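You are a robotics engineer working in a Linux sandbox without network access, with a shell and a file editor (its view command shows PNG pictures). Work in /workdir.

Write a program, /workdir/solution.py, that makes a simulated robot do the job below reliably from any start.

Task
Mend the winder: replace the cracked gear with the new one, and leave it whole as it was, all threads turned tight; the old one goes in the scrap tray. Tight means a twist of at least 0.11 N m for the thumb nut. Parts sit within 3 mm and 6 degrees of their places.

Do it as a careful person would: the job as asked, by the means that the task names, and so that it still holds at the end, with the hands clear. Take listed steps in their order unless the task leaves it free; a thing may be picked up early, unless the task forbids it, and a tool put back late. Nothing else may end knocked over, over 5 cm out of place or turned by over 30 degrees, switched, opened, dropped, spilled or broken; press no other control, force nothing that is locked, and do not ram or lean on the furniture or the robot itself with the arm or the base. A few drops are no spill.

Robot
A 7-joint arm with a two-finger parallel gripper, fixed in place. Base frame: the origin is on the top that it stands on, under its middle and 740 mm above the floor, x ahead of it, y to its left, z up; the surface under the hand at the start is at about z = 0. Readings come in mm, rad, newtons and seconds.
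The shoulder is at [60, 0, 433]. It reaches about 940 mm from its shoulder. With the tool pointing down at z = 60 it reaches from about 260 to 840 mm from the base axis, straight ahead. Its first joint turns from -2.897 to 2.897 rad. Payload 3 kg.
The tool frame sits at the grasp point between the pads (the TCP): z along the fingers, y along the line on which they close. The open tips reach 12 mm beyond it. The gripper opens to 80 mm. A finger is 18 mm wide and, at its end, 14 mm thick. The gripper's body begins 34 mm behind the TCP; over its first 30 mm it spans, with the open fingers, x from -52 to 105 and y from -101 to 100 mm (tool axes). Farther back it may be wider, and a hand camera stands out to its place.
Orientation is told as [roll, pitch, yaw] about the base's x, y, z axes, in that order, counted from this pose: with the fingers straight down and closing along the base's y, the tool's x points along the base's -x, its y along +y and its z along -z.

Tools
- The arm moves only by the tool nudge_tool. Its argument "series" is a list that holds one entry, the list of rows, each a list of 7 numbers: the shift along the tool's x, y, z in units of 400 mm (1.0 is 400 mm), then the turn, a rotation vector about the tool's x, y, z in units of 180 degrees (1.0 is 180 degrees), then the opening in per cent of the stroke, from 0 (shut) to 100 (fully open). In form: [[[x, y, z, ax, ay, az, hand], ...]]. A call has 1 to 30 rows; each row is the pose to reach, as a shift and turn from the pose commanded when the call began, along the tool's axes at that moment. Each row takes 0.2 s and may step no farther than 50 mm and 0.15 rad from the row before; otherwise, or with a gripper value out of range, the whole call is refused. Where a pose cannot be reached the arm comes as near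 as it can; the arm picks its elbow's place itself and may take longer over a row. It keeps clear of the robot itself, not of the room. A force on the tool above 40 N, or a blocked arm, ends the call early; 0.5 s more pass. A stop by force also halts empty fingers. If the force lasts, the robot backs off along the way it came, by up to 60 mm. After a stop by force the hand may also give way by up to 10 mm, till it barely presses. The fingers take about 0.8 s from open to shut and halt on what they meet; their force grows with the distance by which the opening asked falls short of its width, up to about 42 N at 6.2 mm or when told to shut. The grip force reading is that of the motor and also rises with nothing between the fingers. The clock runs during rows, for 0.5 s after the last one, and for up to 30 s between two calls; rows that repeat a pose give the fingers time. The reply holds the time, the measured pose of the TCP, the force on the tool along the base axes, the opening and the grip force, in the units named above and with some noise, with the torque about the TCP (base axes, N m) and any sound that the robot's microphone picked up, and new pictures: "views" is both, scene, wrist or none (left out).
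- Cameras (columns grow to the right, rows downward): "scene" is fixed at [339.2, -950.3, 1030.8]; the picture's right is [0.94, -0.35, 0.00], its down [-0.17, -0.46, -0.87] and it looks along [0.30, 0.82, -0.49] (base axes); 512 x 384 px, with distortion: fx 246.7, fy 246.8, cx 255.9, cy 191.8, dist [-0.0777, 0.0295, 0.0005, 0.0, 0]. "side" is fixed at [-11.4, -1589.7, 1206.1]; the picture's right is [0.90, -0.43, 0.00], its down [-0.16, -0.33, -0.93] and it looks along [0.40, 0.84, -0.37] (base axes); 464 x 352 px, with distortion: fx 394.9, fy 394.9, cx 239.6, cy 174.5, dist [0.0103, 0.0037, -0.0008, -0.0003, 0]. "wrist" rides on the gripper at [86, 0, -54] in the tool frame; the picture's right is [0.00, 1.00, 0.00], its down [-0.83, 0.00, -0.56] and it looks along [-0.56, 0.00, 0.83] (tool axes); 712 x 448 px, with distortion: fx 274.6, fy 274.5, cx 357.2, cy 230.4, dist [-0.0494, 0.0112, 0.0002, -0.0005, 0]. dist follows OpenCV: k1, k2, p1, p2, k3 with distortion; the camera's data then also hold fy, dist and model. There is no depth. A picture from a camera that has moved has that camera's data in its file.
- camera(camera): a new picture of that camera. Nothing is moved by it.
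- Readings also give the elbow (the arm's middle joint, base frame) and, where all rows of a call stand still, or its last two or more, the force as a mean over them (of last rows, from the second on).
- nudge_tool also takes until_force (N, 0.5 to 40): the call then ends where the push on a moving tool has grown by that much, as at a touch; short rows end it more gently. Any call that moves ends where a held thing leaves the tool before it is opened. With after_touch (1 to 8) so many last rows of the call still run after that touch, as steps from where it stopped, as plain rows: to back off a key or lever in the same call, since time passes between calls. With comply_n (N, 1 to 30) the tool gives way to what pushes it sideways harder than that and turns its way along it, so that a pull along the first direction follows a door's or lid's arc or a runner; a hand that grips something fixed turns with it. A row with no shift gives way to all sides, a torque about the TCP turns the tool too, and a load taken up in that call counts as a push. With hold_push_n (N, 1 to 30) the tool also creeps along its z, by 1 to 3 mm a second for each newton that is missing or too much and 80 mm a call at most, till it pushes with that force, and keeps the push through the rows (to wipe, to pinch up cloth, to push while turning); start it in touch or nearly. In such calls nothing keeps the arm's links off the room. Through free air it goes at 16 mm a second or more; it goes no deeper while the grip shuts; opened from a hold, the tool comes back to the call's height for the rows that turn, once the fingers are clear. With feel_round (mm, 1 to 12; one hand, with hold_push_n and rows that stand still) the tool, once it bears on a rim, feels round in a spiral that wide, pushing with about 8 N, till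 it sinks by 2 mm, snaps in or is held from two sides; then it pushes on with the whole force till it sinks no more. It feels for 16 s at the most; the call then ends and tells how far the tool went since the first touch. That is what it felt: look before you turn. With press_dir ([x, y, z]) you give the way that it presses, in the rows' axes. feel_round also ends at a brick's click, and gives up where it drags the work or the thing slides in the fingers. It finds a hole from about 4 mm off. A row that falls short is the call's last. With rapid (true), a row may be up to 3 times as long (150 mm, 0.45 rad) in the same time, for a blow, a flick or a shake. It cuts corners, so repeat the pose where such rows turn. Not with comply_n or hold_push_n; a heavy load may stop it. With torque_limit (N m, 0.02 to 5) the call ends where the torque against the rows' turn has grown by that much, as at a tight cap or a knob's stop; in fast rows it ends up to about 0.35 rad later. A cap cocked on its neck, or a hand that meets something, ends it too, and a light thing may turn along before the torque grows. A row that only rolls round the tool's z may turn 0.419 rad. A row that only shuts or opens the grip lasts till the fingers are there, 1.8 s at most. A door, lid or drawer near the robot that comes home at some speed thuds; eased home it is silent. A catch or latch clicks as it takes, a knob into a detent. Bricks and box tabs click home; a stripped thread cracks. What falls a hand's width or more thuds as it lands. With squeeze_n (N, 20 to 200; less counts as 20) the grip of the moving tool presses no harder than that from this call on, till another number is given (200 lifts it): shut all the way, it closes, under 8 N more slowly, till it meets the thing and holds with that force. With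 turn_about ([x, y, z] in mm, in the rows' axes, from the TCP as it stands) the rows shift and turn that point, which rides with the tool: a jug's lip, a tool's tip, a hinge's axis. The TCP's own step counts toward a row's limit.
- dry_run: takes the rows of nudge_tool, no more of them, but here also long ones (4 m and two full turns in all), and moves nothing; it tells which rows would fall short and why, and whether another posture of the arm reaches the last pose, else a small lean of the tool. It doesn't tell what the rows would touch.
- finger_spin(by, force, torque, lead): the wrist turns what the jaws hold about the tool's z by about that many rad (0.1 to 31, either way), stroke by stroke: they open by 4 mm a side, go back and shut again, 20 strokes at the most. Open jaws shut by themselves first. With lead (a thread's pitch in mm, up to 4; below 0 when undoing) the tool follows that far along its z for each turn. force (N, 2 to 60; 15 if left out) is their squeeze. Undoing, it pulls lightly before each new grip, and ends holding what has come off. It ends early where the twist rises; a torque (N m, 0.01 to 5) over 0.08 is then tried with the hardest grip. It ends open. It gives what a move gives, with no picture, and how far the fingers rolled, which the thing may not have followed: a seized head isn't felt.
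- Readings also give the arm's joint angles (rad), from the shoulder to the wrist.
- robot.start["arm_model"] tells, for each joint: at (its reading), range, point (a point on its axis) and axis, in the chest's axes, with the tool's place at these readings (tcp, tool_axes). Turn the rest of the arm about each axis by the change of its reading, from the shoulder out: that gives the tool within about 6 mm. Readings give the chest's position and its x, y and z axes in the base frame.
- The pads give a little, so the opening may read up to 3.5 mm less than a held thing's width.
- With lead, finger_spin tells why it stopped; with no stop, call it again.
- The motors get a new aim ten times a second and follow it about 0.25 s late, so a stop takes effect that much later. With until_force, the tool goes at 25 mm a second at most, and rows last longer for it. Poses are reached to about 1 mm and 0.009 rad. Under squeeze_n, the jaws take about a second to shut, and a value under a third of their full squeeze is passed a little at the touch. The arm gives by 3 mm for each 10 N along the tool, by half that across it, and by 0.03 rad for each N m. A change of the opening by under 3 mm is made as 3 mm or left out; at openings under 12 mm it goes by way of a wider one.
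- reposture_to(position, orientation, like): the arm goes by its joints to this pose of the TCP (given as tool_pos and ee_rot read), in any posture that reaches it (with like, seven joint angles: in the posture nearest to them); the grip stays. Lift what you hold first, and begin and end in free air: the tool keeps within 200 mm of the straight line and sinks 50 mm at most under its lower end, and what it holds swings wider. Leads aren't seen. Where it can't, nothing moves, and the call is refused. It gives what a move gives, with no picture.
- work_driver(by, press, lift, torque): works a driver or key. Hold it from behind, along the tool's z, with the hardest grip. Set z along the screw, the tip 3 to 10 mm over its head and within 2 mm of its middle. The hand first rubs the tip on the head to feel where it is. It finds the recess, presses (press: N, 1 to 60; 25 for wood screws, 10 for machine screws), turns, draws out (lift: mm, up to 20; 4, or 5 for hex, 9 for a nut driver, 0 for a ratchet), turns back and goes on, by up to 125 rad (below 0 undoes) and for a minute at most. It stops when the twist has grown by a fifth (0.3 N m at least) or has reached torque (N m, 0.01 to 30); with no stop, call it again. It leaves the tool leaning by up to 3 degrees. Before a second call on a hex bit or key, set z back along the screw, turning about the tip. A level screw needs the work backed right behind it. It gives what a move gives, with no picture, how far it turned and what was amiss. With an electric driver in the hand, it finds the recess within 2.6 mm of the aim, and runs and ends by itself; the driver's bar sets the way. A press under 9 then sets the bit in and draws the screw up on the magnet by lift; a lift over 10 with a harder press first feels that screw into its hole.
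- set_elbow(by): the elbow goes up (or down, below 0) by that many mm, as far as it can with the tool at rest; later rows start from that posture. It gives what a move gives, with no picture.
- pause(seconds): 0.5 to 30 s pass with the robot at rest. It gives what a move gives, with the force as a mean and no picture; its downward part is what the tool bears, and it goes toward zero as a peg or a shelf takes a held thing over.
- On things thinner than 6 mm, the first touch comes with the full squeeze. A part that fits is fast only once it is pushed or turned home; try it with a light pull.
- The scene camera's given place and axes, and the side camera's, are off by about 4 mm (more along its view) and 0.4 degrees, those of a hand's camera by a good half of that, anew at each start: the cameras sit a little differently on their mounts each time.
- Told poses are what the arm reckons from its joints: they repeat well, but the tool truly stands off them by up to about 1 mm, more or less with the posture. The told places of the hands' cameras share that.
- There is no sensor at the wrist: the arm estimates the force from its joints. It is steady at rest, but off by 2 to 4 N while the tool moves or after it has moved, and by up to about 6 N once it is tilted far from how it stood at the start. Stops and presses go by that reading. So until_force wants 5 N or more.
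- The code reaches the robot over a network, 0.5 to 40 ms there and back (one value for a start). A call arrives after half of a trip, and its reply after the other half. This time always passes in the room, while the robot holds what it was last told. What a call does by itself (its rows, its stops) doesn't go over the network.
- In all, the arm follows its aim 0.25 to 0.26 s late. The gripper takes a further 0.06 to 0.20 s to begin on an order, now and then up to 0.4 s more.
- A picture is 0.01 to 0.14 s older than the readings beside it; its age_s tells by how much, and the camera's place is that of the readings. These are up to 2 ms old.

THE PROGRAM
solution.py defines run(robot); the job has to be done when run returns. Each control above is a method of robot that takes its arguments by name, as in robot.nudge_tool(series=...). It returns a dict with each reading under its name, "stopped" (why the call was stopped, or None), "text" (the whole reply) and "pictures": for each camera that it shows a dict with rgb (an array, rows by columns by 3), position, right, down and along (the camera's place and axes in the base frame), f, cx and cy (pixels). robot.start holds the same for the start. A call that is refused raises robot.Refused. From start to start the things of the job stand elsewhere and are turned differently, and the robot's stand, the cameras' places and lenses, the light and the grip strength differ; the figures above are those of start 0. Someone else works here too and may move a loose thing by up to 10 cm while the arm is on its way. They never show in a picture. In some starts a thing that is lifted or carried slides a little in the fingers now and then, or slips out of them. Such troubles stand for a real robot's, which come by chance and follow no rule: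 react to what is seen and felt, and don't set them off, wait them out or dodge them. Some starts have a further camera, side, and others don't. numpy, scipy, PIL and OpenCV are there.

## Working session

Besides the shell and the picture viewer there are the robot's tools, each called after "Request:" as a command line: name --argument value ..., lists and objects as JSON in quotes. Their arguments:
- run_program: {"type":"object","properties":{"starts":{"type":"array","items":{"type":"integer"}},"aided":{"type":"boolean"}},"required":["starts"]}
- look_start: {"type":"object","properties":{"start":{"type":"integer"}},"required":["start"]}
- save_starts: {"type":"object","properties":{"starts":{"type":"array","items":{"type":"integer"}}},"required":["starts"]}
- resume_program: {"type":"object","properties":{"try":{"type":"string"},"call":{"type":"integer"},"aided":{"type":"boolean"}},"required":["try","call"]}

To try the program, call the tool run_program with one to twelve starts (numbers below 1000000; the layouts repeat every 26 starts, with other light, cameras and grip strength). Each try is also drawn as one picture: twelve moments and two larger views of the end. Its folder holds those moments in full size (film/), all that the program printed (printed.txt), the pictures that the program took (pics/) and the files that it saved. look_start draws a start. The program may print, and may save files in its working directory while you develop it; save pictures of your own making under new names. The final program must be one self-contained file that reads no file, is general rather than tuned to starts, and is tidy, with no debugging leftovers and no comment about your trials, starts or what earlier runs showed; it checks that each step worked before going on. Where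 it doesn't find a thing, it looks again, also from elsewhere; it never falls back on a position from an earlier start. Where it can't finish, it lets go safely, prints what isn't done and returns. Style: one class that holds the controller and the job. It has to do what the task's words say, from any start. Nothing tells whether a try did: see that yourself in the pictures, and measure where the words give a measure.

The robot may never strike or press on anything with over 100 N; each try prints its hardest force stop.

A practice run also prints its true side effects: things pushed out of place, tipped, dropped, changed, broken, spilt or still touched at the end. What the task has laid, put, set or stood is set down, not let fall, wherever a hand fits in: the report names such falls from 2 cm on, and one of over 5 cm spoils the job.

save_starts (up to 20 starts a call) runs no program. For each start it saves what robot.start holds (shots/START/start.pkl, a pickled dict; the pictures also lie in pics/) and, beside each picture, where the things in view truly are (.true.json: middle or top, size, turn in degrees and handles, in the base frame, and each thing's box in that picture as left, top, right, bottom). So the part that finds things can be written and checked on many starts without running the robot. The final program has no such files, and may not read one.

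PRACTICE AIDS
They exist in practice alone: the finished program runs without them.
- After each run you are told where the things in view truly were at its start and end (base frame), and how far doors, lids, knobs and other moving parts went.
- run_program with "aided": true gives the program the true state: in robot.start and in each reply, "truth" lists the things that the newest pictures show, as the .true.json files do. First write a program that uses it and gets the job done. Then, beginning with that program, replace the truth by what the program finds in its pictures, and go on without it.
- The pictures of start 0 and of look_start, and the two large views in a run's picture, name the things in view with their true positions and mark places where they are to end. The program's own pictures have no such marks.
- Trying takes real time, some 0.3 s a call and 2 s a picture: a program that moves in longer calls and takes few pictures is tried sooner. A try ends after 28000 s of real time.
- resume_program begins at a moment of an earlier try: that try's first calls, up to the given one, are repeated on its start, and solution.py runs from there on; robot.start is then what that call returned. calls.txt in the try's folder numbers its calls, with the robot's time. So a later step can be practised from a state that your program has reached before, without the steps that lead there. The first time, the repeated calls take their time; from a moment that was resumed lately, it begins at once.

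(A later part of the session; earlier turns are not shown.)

View /workdir/dev/w0.png

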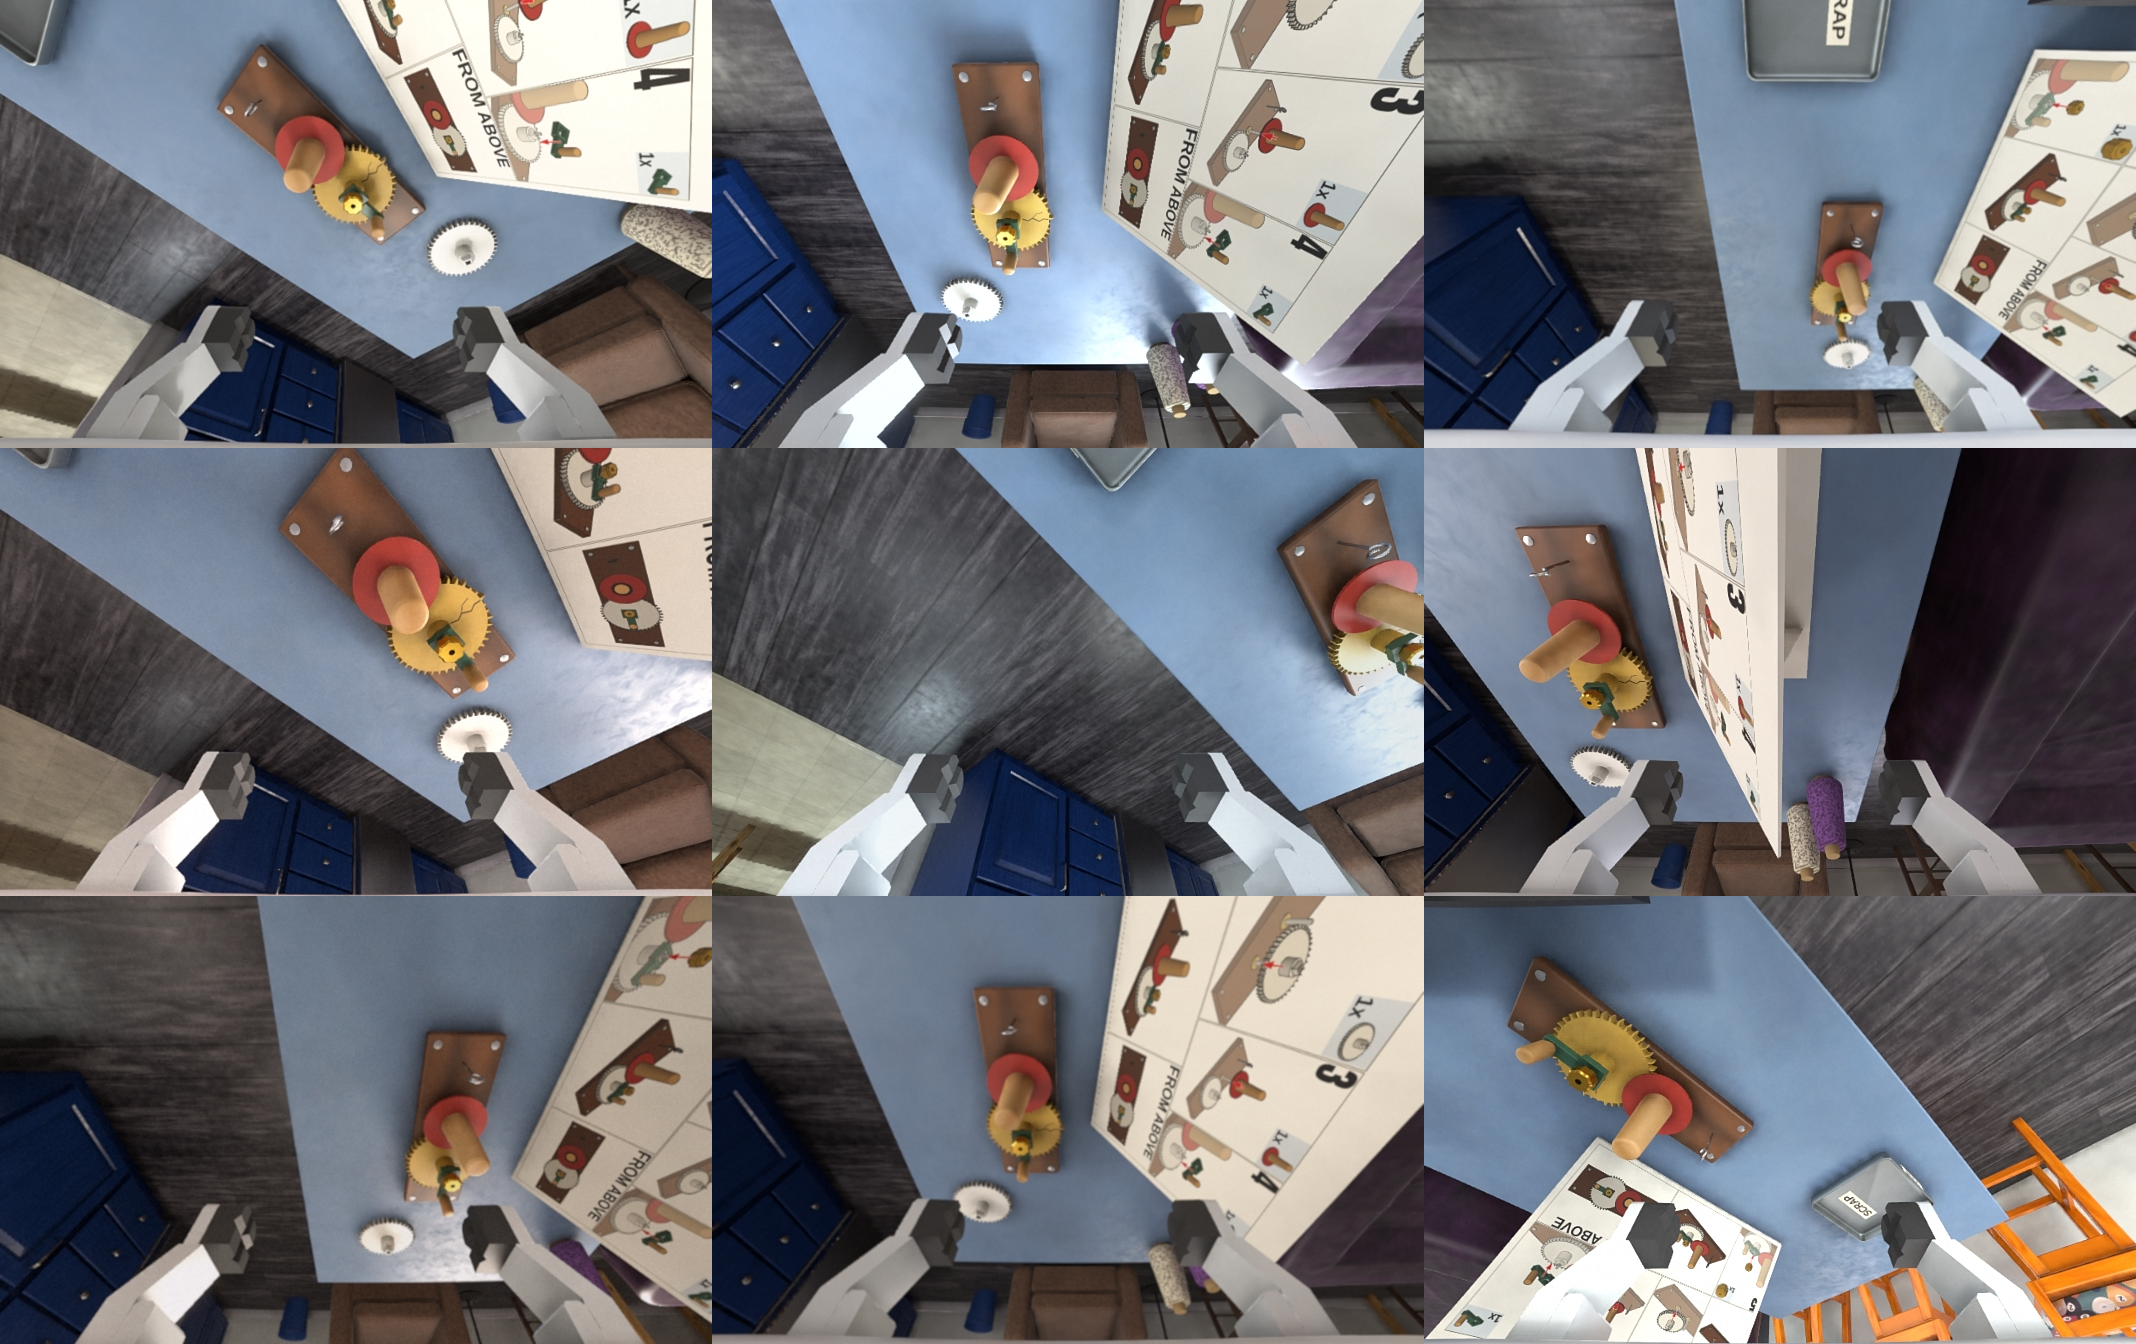

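View /workdir/dev/w1.png

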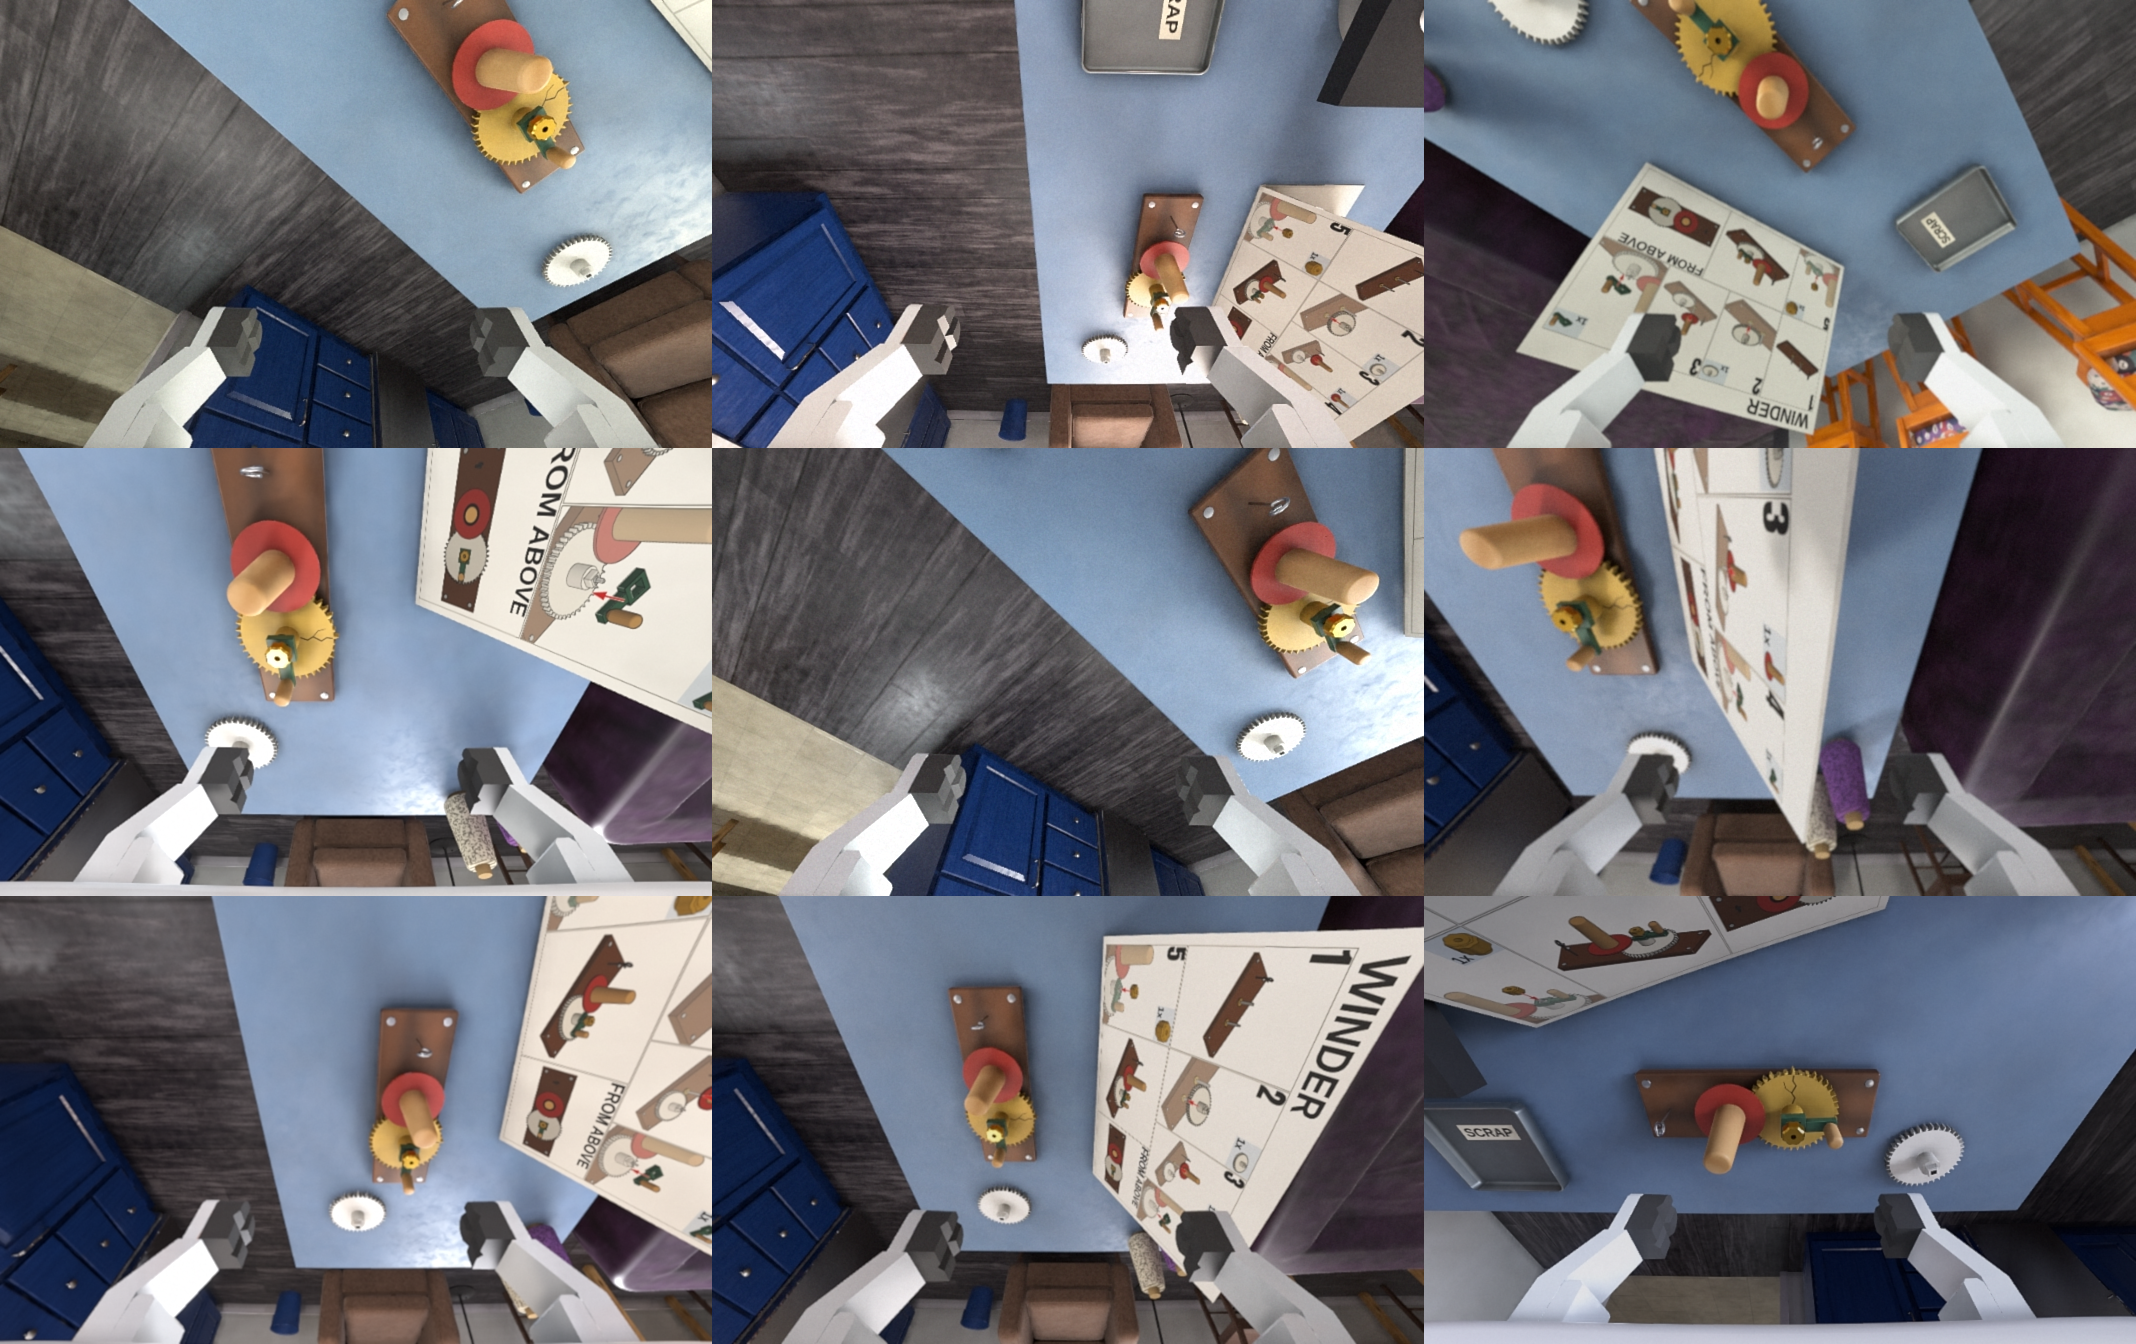

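View /workdir/dev/w2.png

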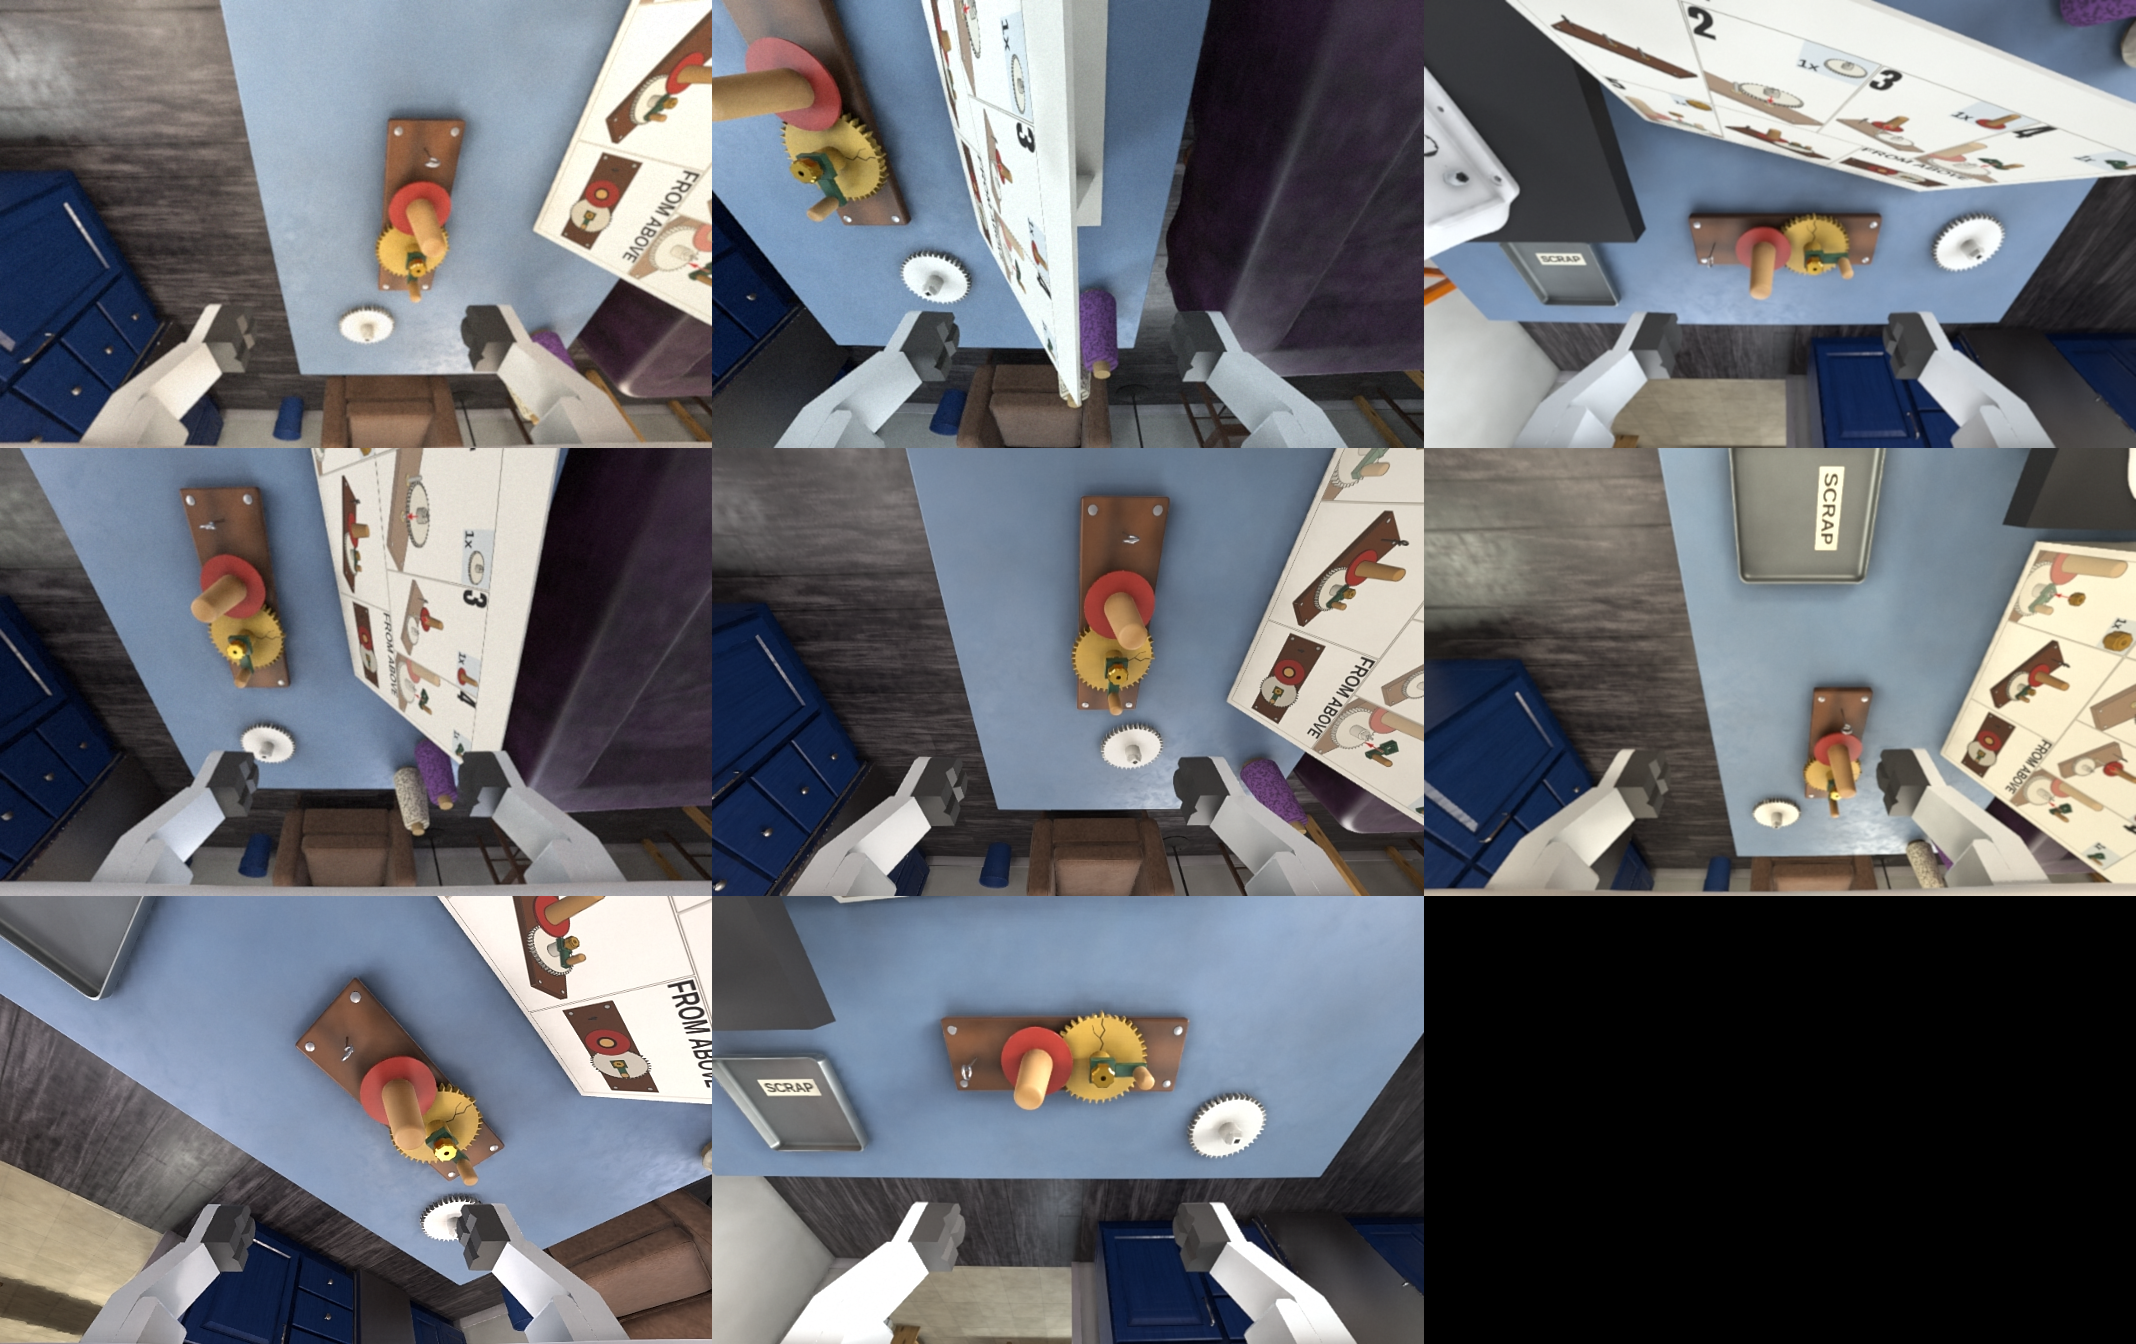

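```bash
cd /workdir && cat > dev/base.py <<'E'
import numpy as np, cv2, pickle, os, time
from scipy.spatial.transform import Rotation as Rot
R0=np.diag([-1.,1.,-1.])
def rz(a): return Rot.from_rotvec([0,0,a]).as_matrix()
def down(yaw): return rz(yaw)@R0
class Arm:
    def __init__(s,robot):
        s.r=robot; s.last=robot.start; s.hand=100*min(1,robot.start['finger_gap']/80); s.n=0
    @property
    def p(s): return np.array(s.last['tool_pos'],float)
    @property
    def R(s): return Rot.from_euler('xyz',s.last['ee_rot']).as_matrix()@R0
    def rows(s,p,R,step=40,astep=0.13):
        d=s.R.T@(np.array(p,float)-s.p); w=Rot.from_matrix(s.R.T@R).as_rotvec()
        n=int(max(1,np.ceil(np.linalg.norm(d)/step),np.ceil(np.linalg.norm(w)/astep)))
        return [list(d*k/n/400)+list(w*k/n/np.pi)+[s.hand] for k in range(1,n+1)]
    def move(s,p,R=None,step=40,astep=0.13,**kw):
        if R is None: R=s.R
        while True:
            rows=s.rows(p,R,step,astep)
            s.last=s.r.nudge_tool(series=[[[float(v) for v in r] for r in rows[:30]]],**kw)
            if len(rows)<=30 or s.last['stopped']: break
        return s.last
    def grip(s,mm,n=1,**kw):
        s.hand=100*mm/80
        s.last=s.r.nudge_tool(series=[[[0,0,0,0,0,0,s.hand]]*n],**kw); return s.last
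    def snap(s,name=None,cam='wrist'):
        r=s.r.camera(camera=cam); pic=r['pictures'][cam]
        if name:
            pickle.dump(dict(pic=pic,p=s.p,R=s.R,truth=r.get('truth')),open(name+'.pkl','wb'))
        return pic
    def show(s,tag=''):
        l=s.last
        print(tag,{k:l[k] for k in ['time','tool_pos','ee_rot','force','ft_torque','finger_gap','grip_force','stopped'] if k in l})
    def truth(s,name):
        return [t for t in s.last['truth']['things'] if t['name']==name][0]
CAMP=np.array([86,0,-54.]); CAMA=np.array([-0.5619,0,0.8272])
def view(target,dist,yaw,tilt):
    "tool pose so the camera looks at target; tilt= camera axis angle from vertical"
    R=rz(yaw)@Rot.from_rotvec([0,-(tilt-np.radians(34.2)),0]).as_matrix()@R0
    c=np.array(target)-dist*(R@CAMA)
    return c-R@CAMP,R
E
cat dev/base.py > solution.py; cat >> solution.py <<'E'
def run(robot):
    print(os.getcwd(),os.listdir('.'),os.path.exists('/workdir/dev'))
    print(robot.start.get('truth'))
    print([m for m in dir(robot) if not m.startswith('_')])
    a=Arm(robot)
    G=np.array([548,251,60.]); d=np.radians
    a.move([460,200,400],down(d(45))); a.show()
    print(a.last['text'])
    p,R=view([312,340,133],420,d(124),d(65)); print(p)
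    a.move(p,R); a.show(); a.snap('leaf')
    a.move([520,200,330],down(d(45)))
    for i,(yaw,tilt,dist) in enumerate([(135,34,200),(135,0,190),(135,55,200),(-45,34,200)]):
        p,R=view(G,dist,d(yaw),d(tilt)); print(p)
        if i==3: a.move([548,251,250],down(d(45)))
        a.move(p,R); a.show(); a.snap(f'v{i}')
    a.move([548,251,250],down(d(45)))
    p,R=view([681,446,30],170,d(45),d(34)); a.move(p+[0,0,100],R); a.move(p,R); a.show(); a.snap('g')
    r=robot.camera(camera='wrist'); print(r.keys(), r['text'])
E
```

```text
(no output)
```

Request:
run_program --starts '[0]' --aided true

```text
start 0: the program ran to its end; ended at 27 s after 18 calls; force stops 0; side effects: none; picture: runs/003_start0/film.png
truly, at the start (base frame, mm): new gear middle [681.0, 446.0, 22.0], turned -62.0 degrees; bobbin middle [491.0, 194.0, 77.0], turned 45.0 degrees; crank middle [563.0, 266.0, 78.0], turned 45.0 degrees; thumb nut middle [548.0, 251.0, 76.0], turned 45.0 degrees; cracked gear middle [548.0, 251.0, 43.0], turned 45.0 degrees; scrap tray top [269.0, -141.0, 4.0], turned 45.0 degrees; leaflet middle [312.0, 340.0, 133.0], turned 34.0 degrees
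truly, at the end (base frame, mm): new gear middle [681.0, 446.0, 22.0], turned -62.0 degrees; bobbin middle [491.0, 194.0, 77.0], turned 45.0 degrees; crank middle [563.0, 266.0, 78.0], turned 45.0 degrees; thumb nut middle [548.0, 251.0, 76.0], turned 45.0 degrees; cracked gear middle [548.0, 251.0, 43.0], turned 45.0 degrees; scrap tray top [269.0, -141.0, 4.0], turned 45.0 degrees; weaving cone middle [509.0, 707.0, 75.0], turned 45.0 degrees; weaving cone middle [608.0, 750.0, 75.0], turned 45.0 degrees; leaflet middle [312.0, 340.0, 133.0], turned 34.0 degrees
racked gear', 'centre': [548.0, 251.0, 43.0], 'size': [125.0, 125.0, 44.0], 'yaw': 45.0, 'tilt': 0, 'foot_top_z': [21.0, 65.0], 'handles': [[548.0, 251.0, 44.0]]}, {'name': 'scrap tray', 'top': [269.0, -141.0, 4.0], 'size': [160.0, 160.0], 'yaw': 45.0}, {'name': 'leaflet', 'centre': [312.0, 340.0, 133.0], 'size': [420.0, 193.0, 265.0], 'yaw': 34.0, 'tilt': 0, 'foot_top_z': [0.0, 265.0]}]
['Refused', 'start']
 {'time': 2.0, 'tool_pos': [459.6, 199.4, 400.3], 'ee_rot': [0.002, -0.003, 0.787], 'force': [1.3, -0.8, -1.8], 'ft_torque': [0.22, 0.14, 0.07], 'finger_gap': 79.9, 'grip_force': 0.2, 'stopped': None}
time: 2.0
tool_pos: [459.6, 199.4, 400.3]
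ee_rot: [0.002, -0.003, 0.787]
force: [1.3, -0.8, -1.8]
ft_torque: [0.22, 0.14, 0.07]
finger_gap: 79.9
grip_force: 0.2
joint angles: [0.531, -0.267, -0.066, 2.449, -0.019, 0.958, -0.309]
elbow: [59.1, -7.0, 760.1]
joints allow a turn about the tool's z of: [2.443, -3.491]
chest position: [-0.1, -0.1, 433.1]
chest axes: [[1.0, 0.0, 0.0], [0.0, 1.0, 0.0], [0.0, 0.0, 1.0]]
[468.06399113 108.62561816 308.23404315]
 {'time': 4.9, 'tool_pos': [468.2, 108.7, 308.6], 'ee_rot': [0.002, -0.536, 2.161], 'force': [0.9, 0.0, -0.2], 'ft_torque': [0.06, 0.09, 0.21], 'finger_gap': 79.9, 'grip_force': 0.0, 'stopped': None}
[566.37829998 232.62170002 171.53140445]
 {'time': 11.0, 'tool_pos': [566.2, 232.3, 171.3], 'ee_rot': [0.003, 0.002, 2.356], 'force': [0.4, -0.1, 0.5], 'ft_torque': [0.11, -0.06, 0.03], 'finger_gap': 79.9, 'grip_force': 0.1, 'stopped': None}
[519.13731673 279.86268327 156.99766169]
 {'time': 12.6, 'tool_pos': [519.5, 279.5, 156.7], 'ee_rot': [0.0, 0.6, 2.354], 'force': [0.8, 0.0, -1.5], 'ft_torque': [0.03, 0.09, -0.01], 'finger_gap': 79.9, 'grip_force': 0.1, 'stopped': None}
[593.42017058 205.57982942 154.80925171]
 {'time': 14.7, 'tool_pos': [593.4, 206.2, 155.1], 'ee_rot': [-0.005, -0.361, 2.365], 'force': [0.3, 0.4, 0.3], 'ft_torque': [-0.12, -0.03, 0.08], 'finger_gap': 79.9, 'grip_force': 0.1, 'stopped': None}
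[529.62170002 269.37829998 171.53140445]
 {'time': 21.1, 'tool_pos': [529.2, 269.4, 171.9], 'ee_rot': [-0.009, 0.005, -0.782], 'force': [0.2, 0.6, 1.1], 'ft_torque': [-0.02, 0.01, 0.08], 'finger_gap': 79.9, 'grip_force': 0.1, 'stopped': None}
 {'time': 27.1, 'tool_pos': [675.3, 440.0, 117.5], 'ee_rot': [0.0, 0.0, 0.785], 'force': [0.6, -0.8, -0.5], 'ft_torque': [0.1, -0.01, 0.13], 'finger_gap': 79.9, 'grip_force': 0.1, 'stopped': None}
dict_keys(['stopped', 'text', 'taken', 'truth', 'pictures']) taken
```

```bash
cd /workdir && ls -R runs/003_start0 | head -60; head -c 600 runs/003_start0/printed.txt; cat runs/003_start0/calls.txt
```

```text
runs/003_start0:
calls.txt
film
film.png
g.pkl
leaf.pkl
pics
printed.txt
solution.py
v0.pkl
v1.pkl
v2.pkl
v3.pkl

runs/003_start0/film:
00_0s.png
01_0s.png
02_8s.png
03_8s.png
04_15s.png
05_15s.png
06_21s.png
07_21s.png
08_27s.png
09_27s.png
10_27s.png
11_27s.png

runs/003_start0/pics:
000_scene.json
000_scene.png
000_side.json
000_side.png
000_wrist.json
000_wrist.png
003_wrist.json
003_wrist.png
007_wrist.json
007_wrist.png
009_wrist.json
009_wrist.png
012_wrist.json
012_wrist.png
016_wrist.json
016_wrist.png
021_wrist.json
021_wrist.png
022_wrist.json
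022_wrist.png
/workdir/runs/003_start0 ['.link', 'solution.py', 'printed.txt', 'pics'] True
[{'name': 'new gear', 'centre': [681.0, 446.0, 22.0], 'size': [125.0, 125.0, 44.0], 'yaw': -62.0, 'tilt': 0, 'foot_top_z': [0.0, 44.0], 'handles': [[681.0, 446.0, 23.0]]}, {'name': 'bobbin', 'centre': [491.0, 194.0, 77.0], 'size': [92.0, 92.0, 112.0], 'yaw': 45.0, 'tilt': 0, 'foot_top_z': [21.0, 133.0]}, {'name': 'crank', 'centre': [563.0, 266.0, 78.0], 'size': [70.0, 30.0, 46.0], 'yaw': 45.0, 'tilt': 4, 'foot_top_z': [52.0, 103.0]}, {'name': 'thumb nut', 'centre': [548.0, 251.0, 76.0], 'size': [28.0, 28.0, 18.0], 'y1 2.0 s nudge_tool
2 4.9 s nudge_tool
3 4.9 s camera
4 7.9 s nudge_tool
5 11.0 s nudge_tool
6 11.0 s camera
7 12.6 s nudge_tool
8 12.6 s camera
9 14.7 s nudge_tool
10 14.8 s camera
11 17.9 s nudge_tool
12 21.1 s nudge_tool
13 21.1 s camera
14 24.2 s nudge_tool
15 26.0 s nudge_tool
16 27.1 s nudge_tool
17 27.1 s camera
18 27.2 s camera
```

```bash
cd /workdir && cat > dev/crop.py <<'E'
import sys,cv2,numpy as np
# usage: crop.py out scale cols file:x0,y0,x1,y1 ...
out=sys.argv[1]; sc=float(sys.argv[2]); cols=int(sys.argv[3]); ims=[]
for a in sys.argv[4:]:
    f,*b=a.split(':'); im=cv2.imread(f)
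    if b:
        x0,y0,x1,y1=map(int,b[0].split(',')); im=im[y0:y1,x0:x1]
    ims.append(cv2.resize(im,None,fx=sc,fy=sc,interpolation=cv2.INTER_CUBIC if sc>=1 else cv2.INTER_AREA))
h=max(i.shape[0] for i in ims); w=max(i.shape[1] for i in ims); rows=-(-len(ims)//cols)
W=np.zeros((h*rows,w*cols,3),np.uint8)
for k,i in enumerate(ims): W[(k//cols)*h:(k//cols)*h+i.shape[0],(k%cols)*w:(k%cols)*w+i.shape[1]]=i
cv2.imwrite(out,W)
E
P=runs/003_start0/pics
python3 -c "
import cv2
im=cv2.imread('$P/003_wrist.png'); im=cv2.rotate(im,cv2.ROTATE_180)[80:420,160:560]; cv2.imwrite('dev/a.png',cv2.resize(im,None,fx=3,fy=3,interpolation=cv2.INTER_CUBIC))"
python3 dev/crop.py dev/b.png 2.2 2 $P/007_wrist.png:130,110,500,340 $P/009_wrist.png:130,110,500,340 $P/012_wrist.png:130,110,500,340 $P/021_wrist.png:170,110,540,340
```

```text
(no output)
```

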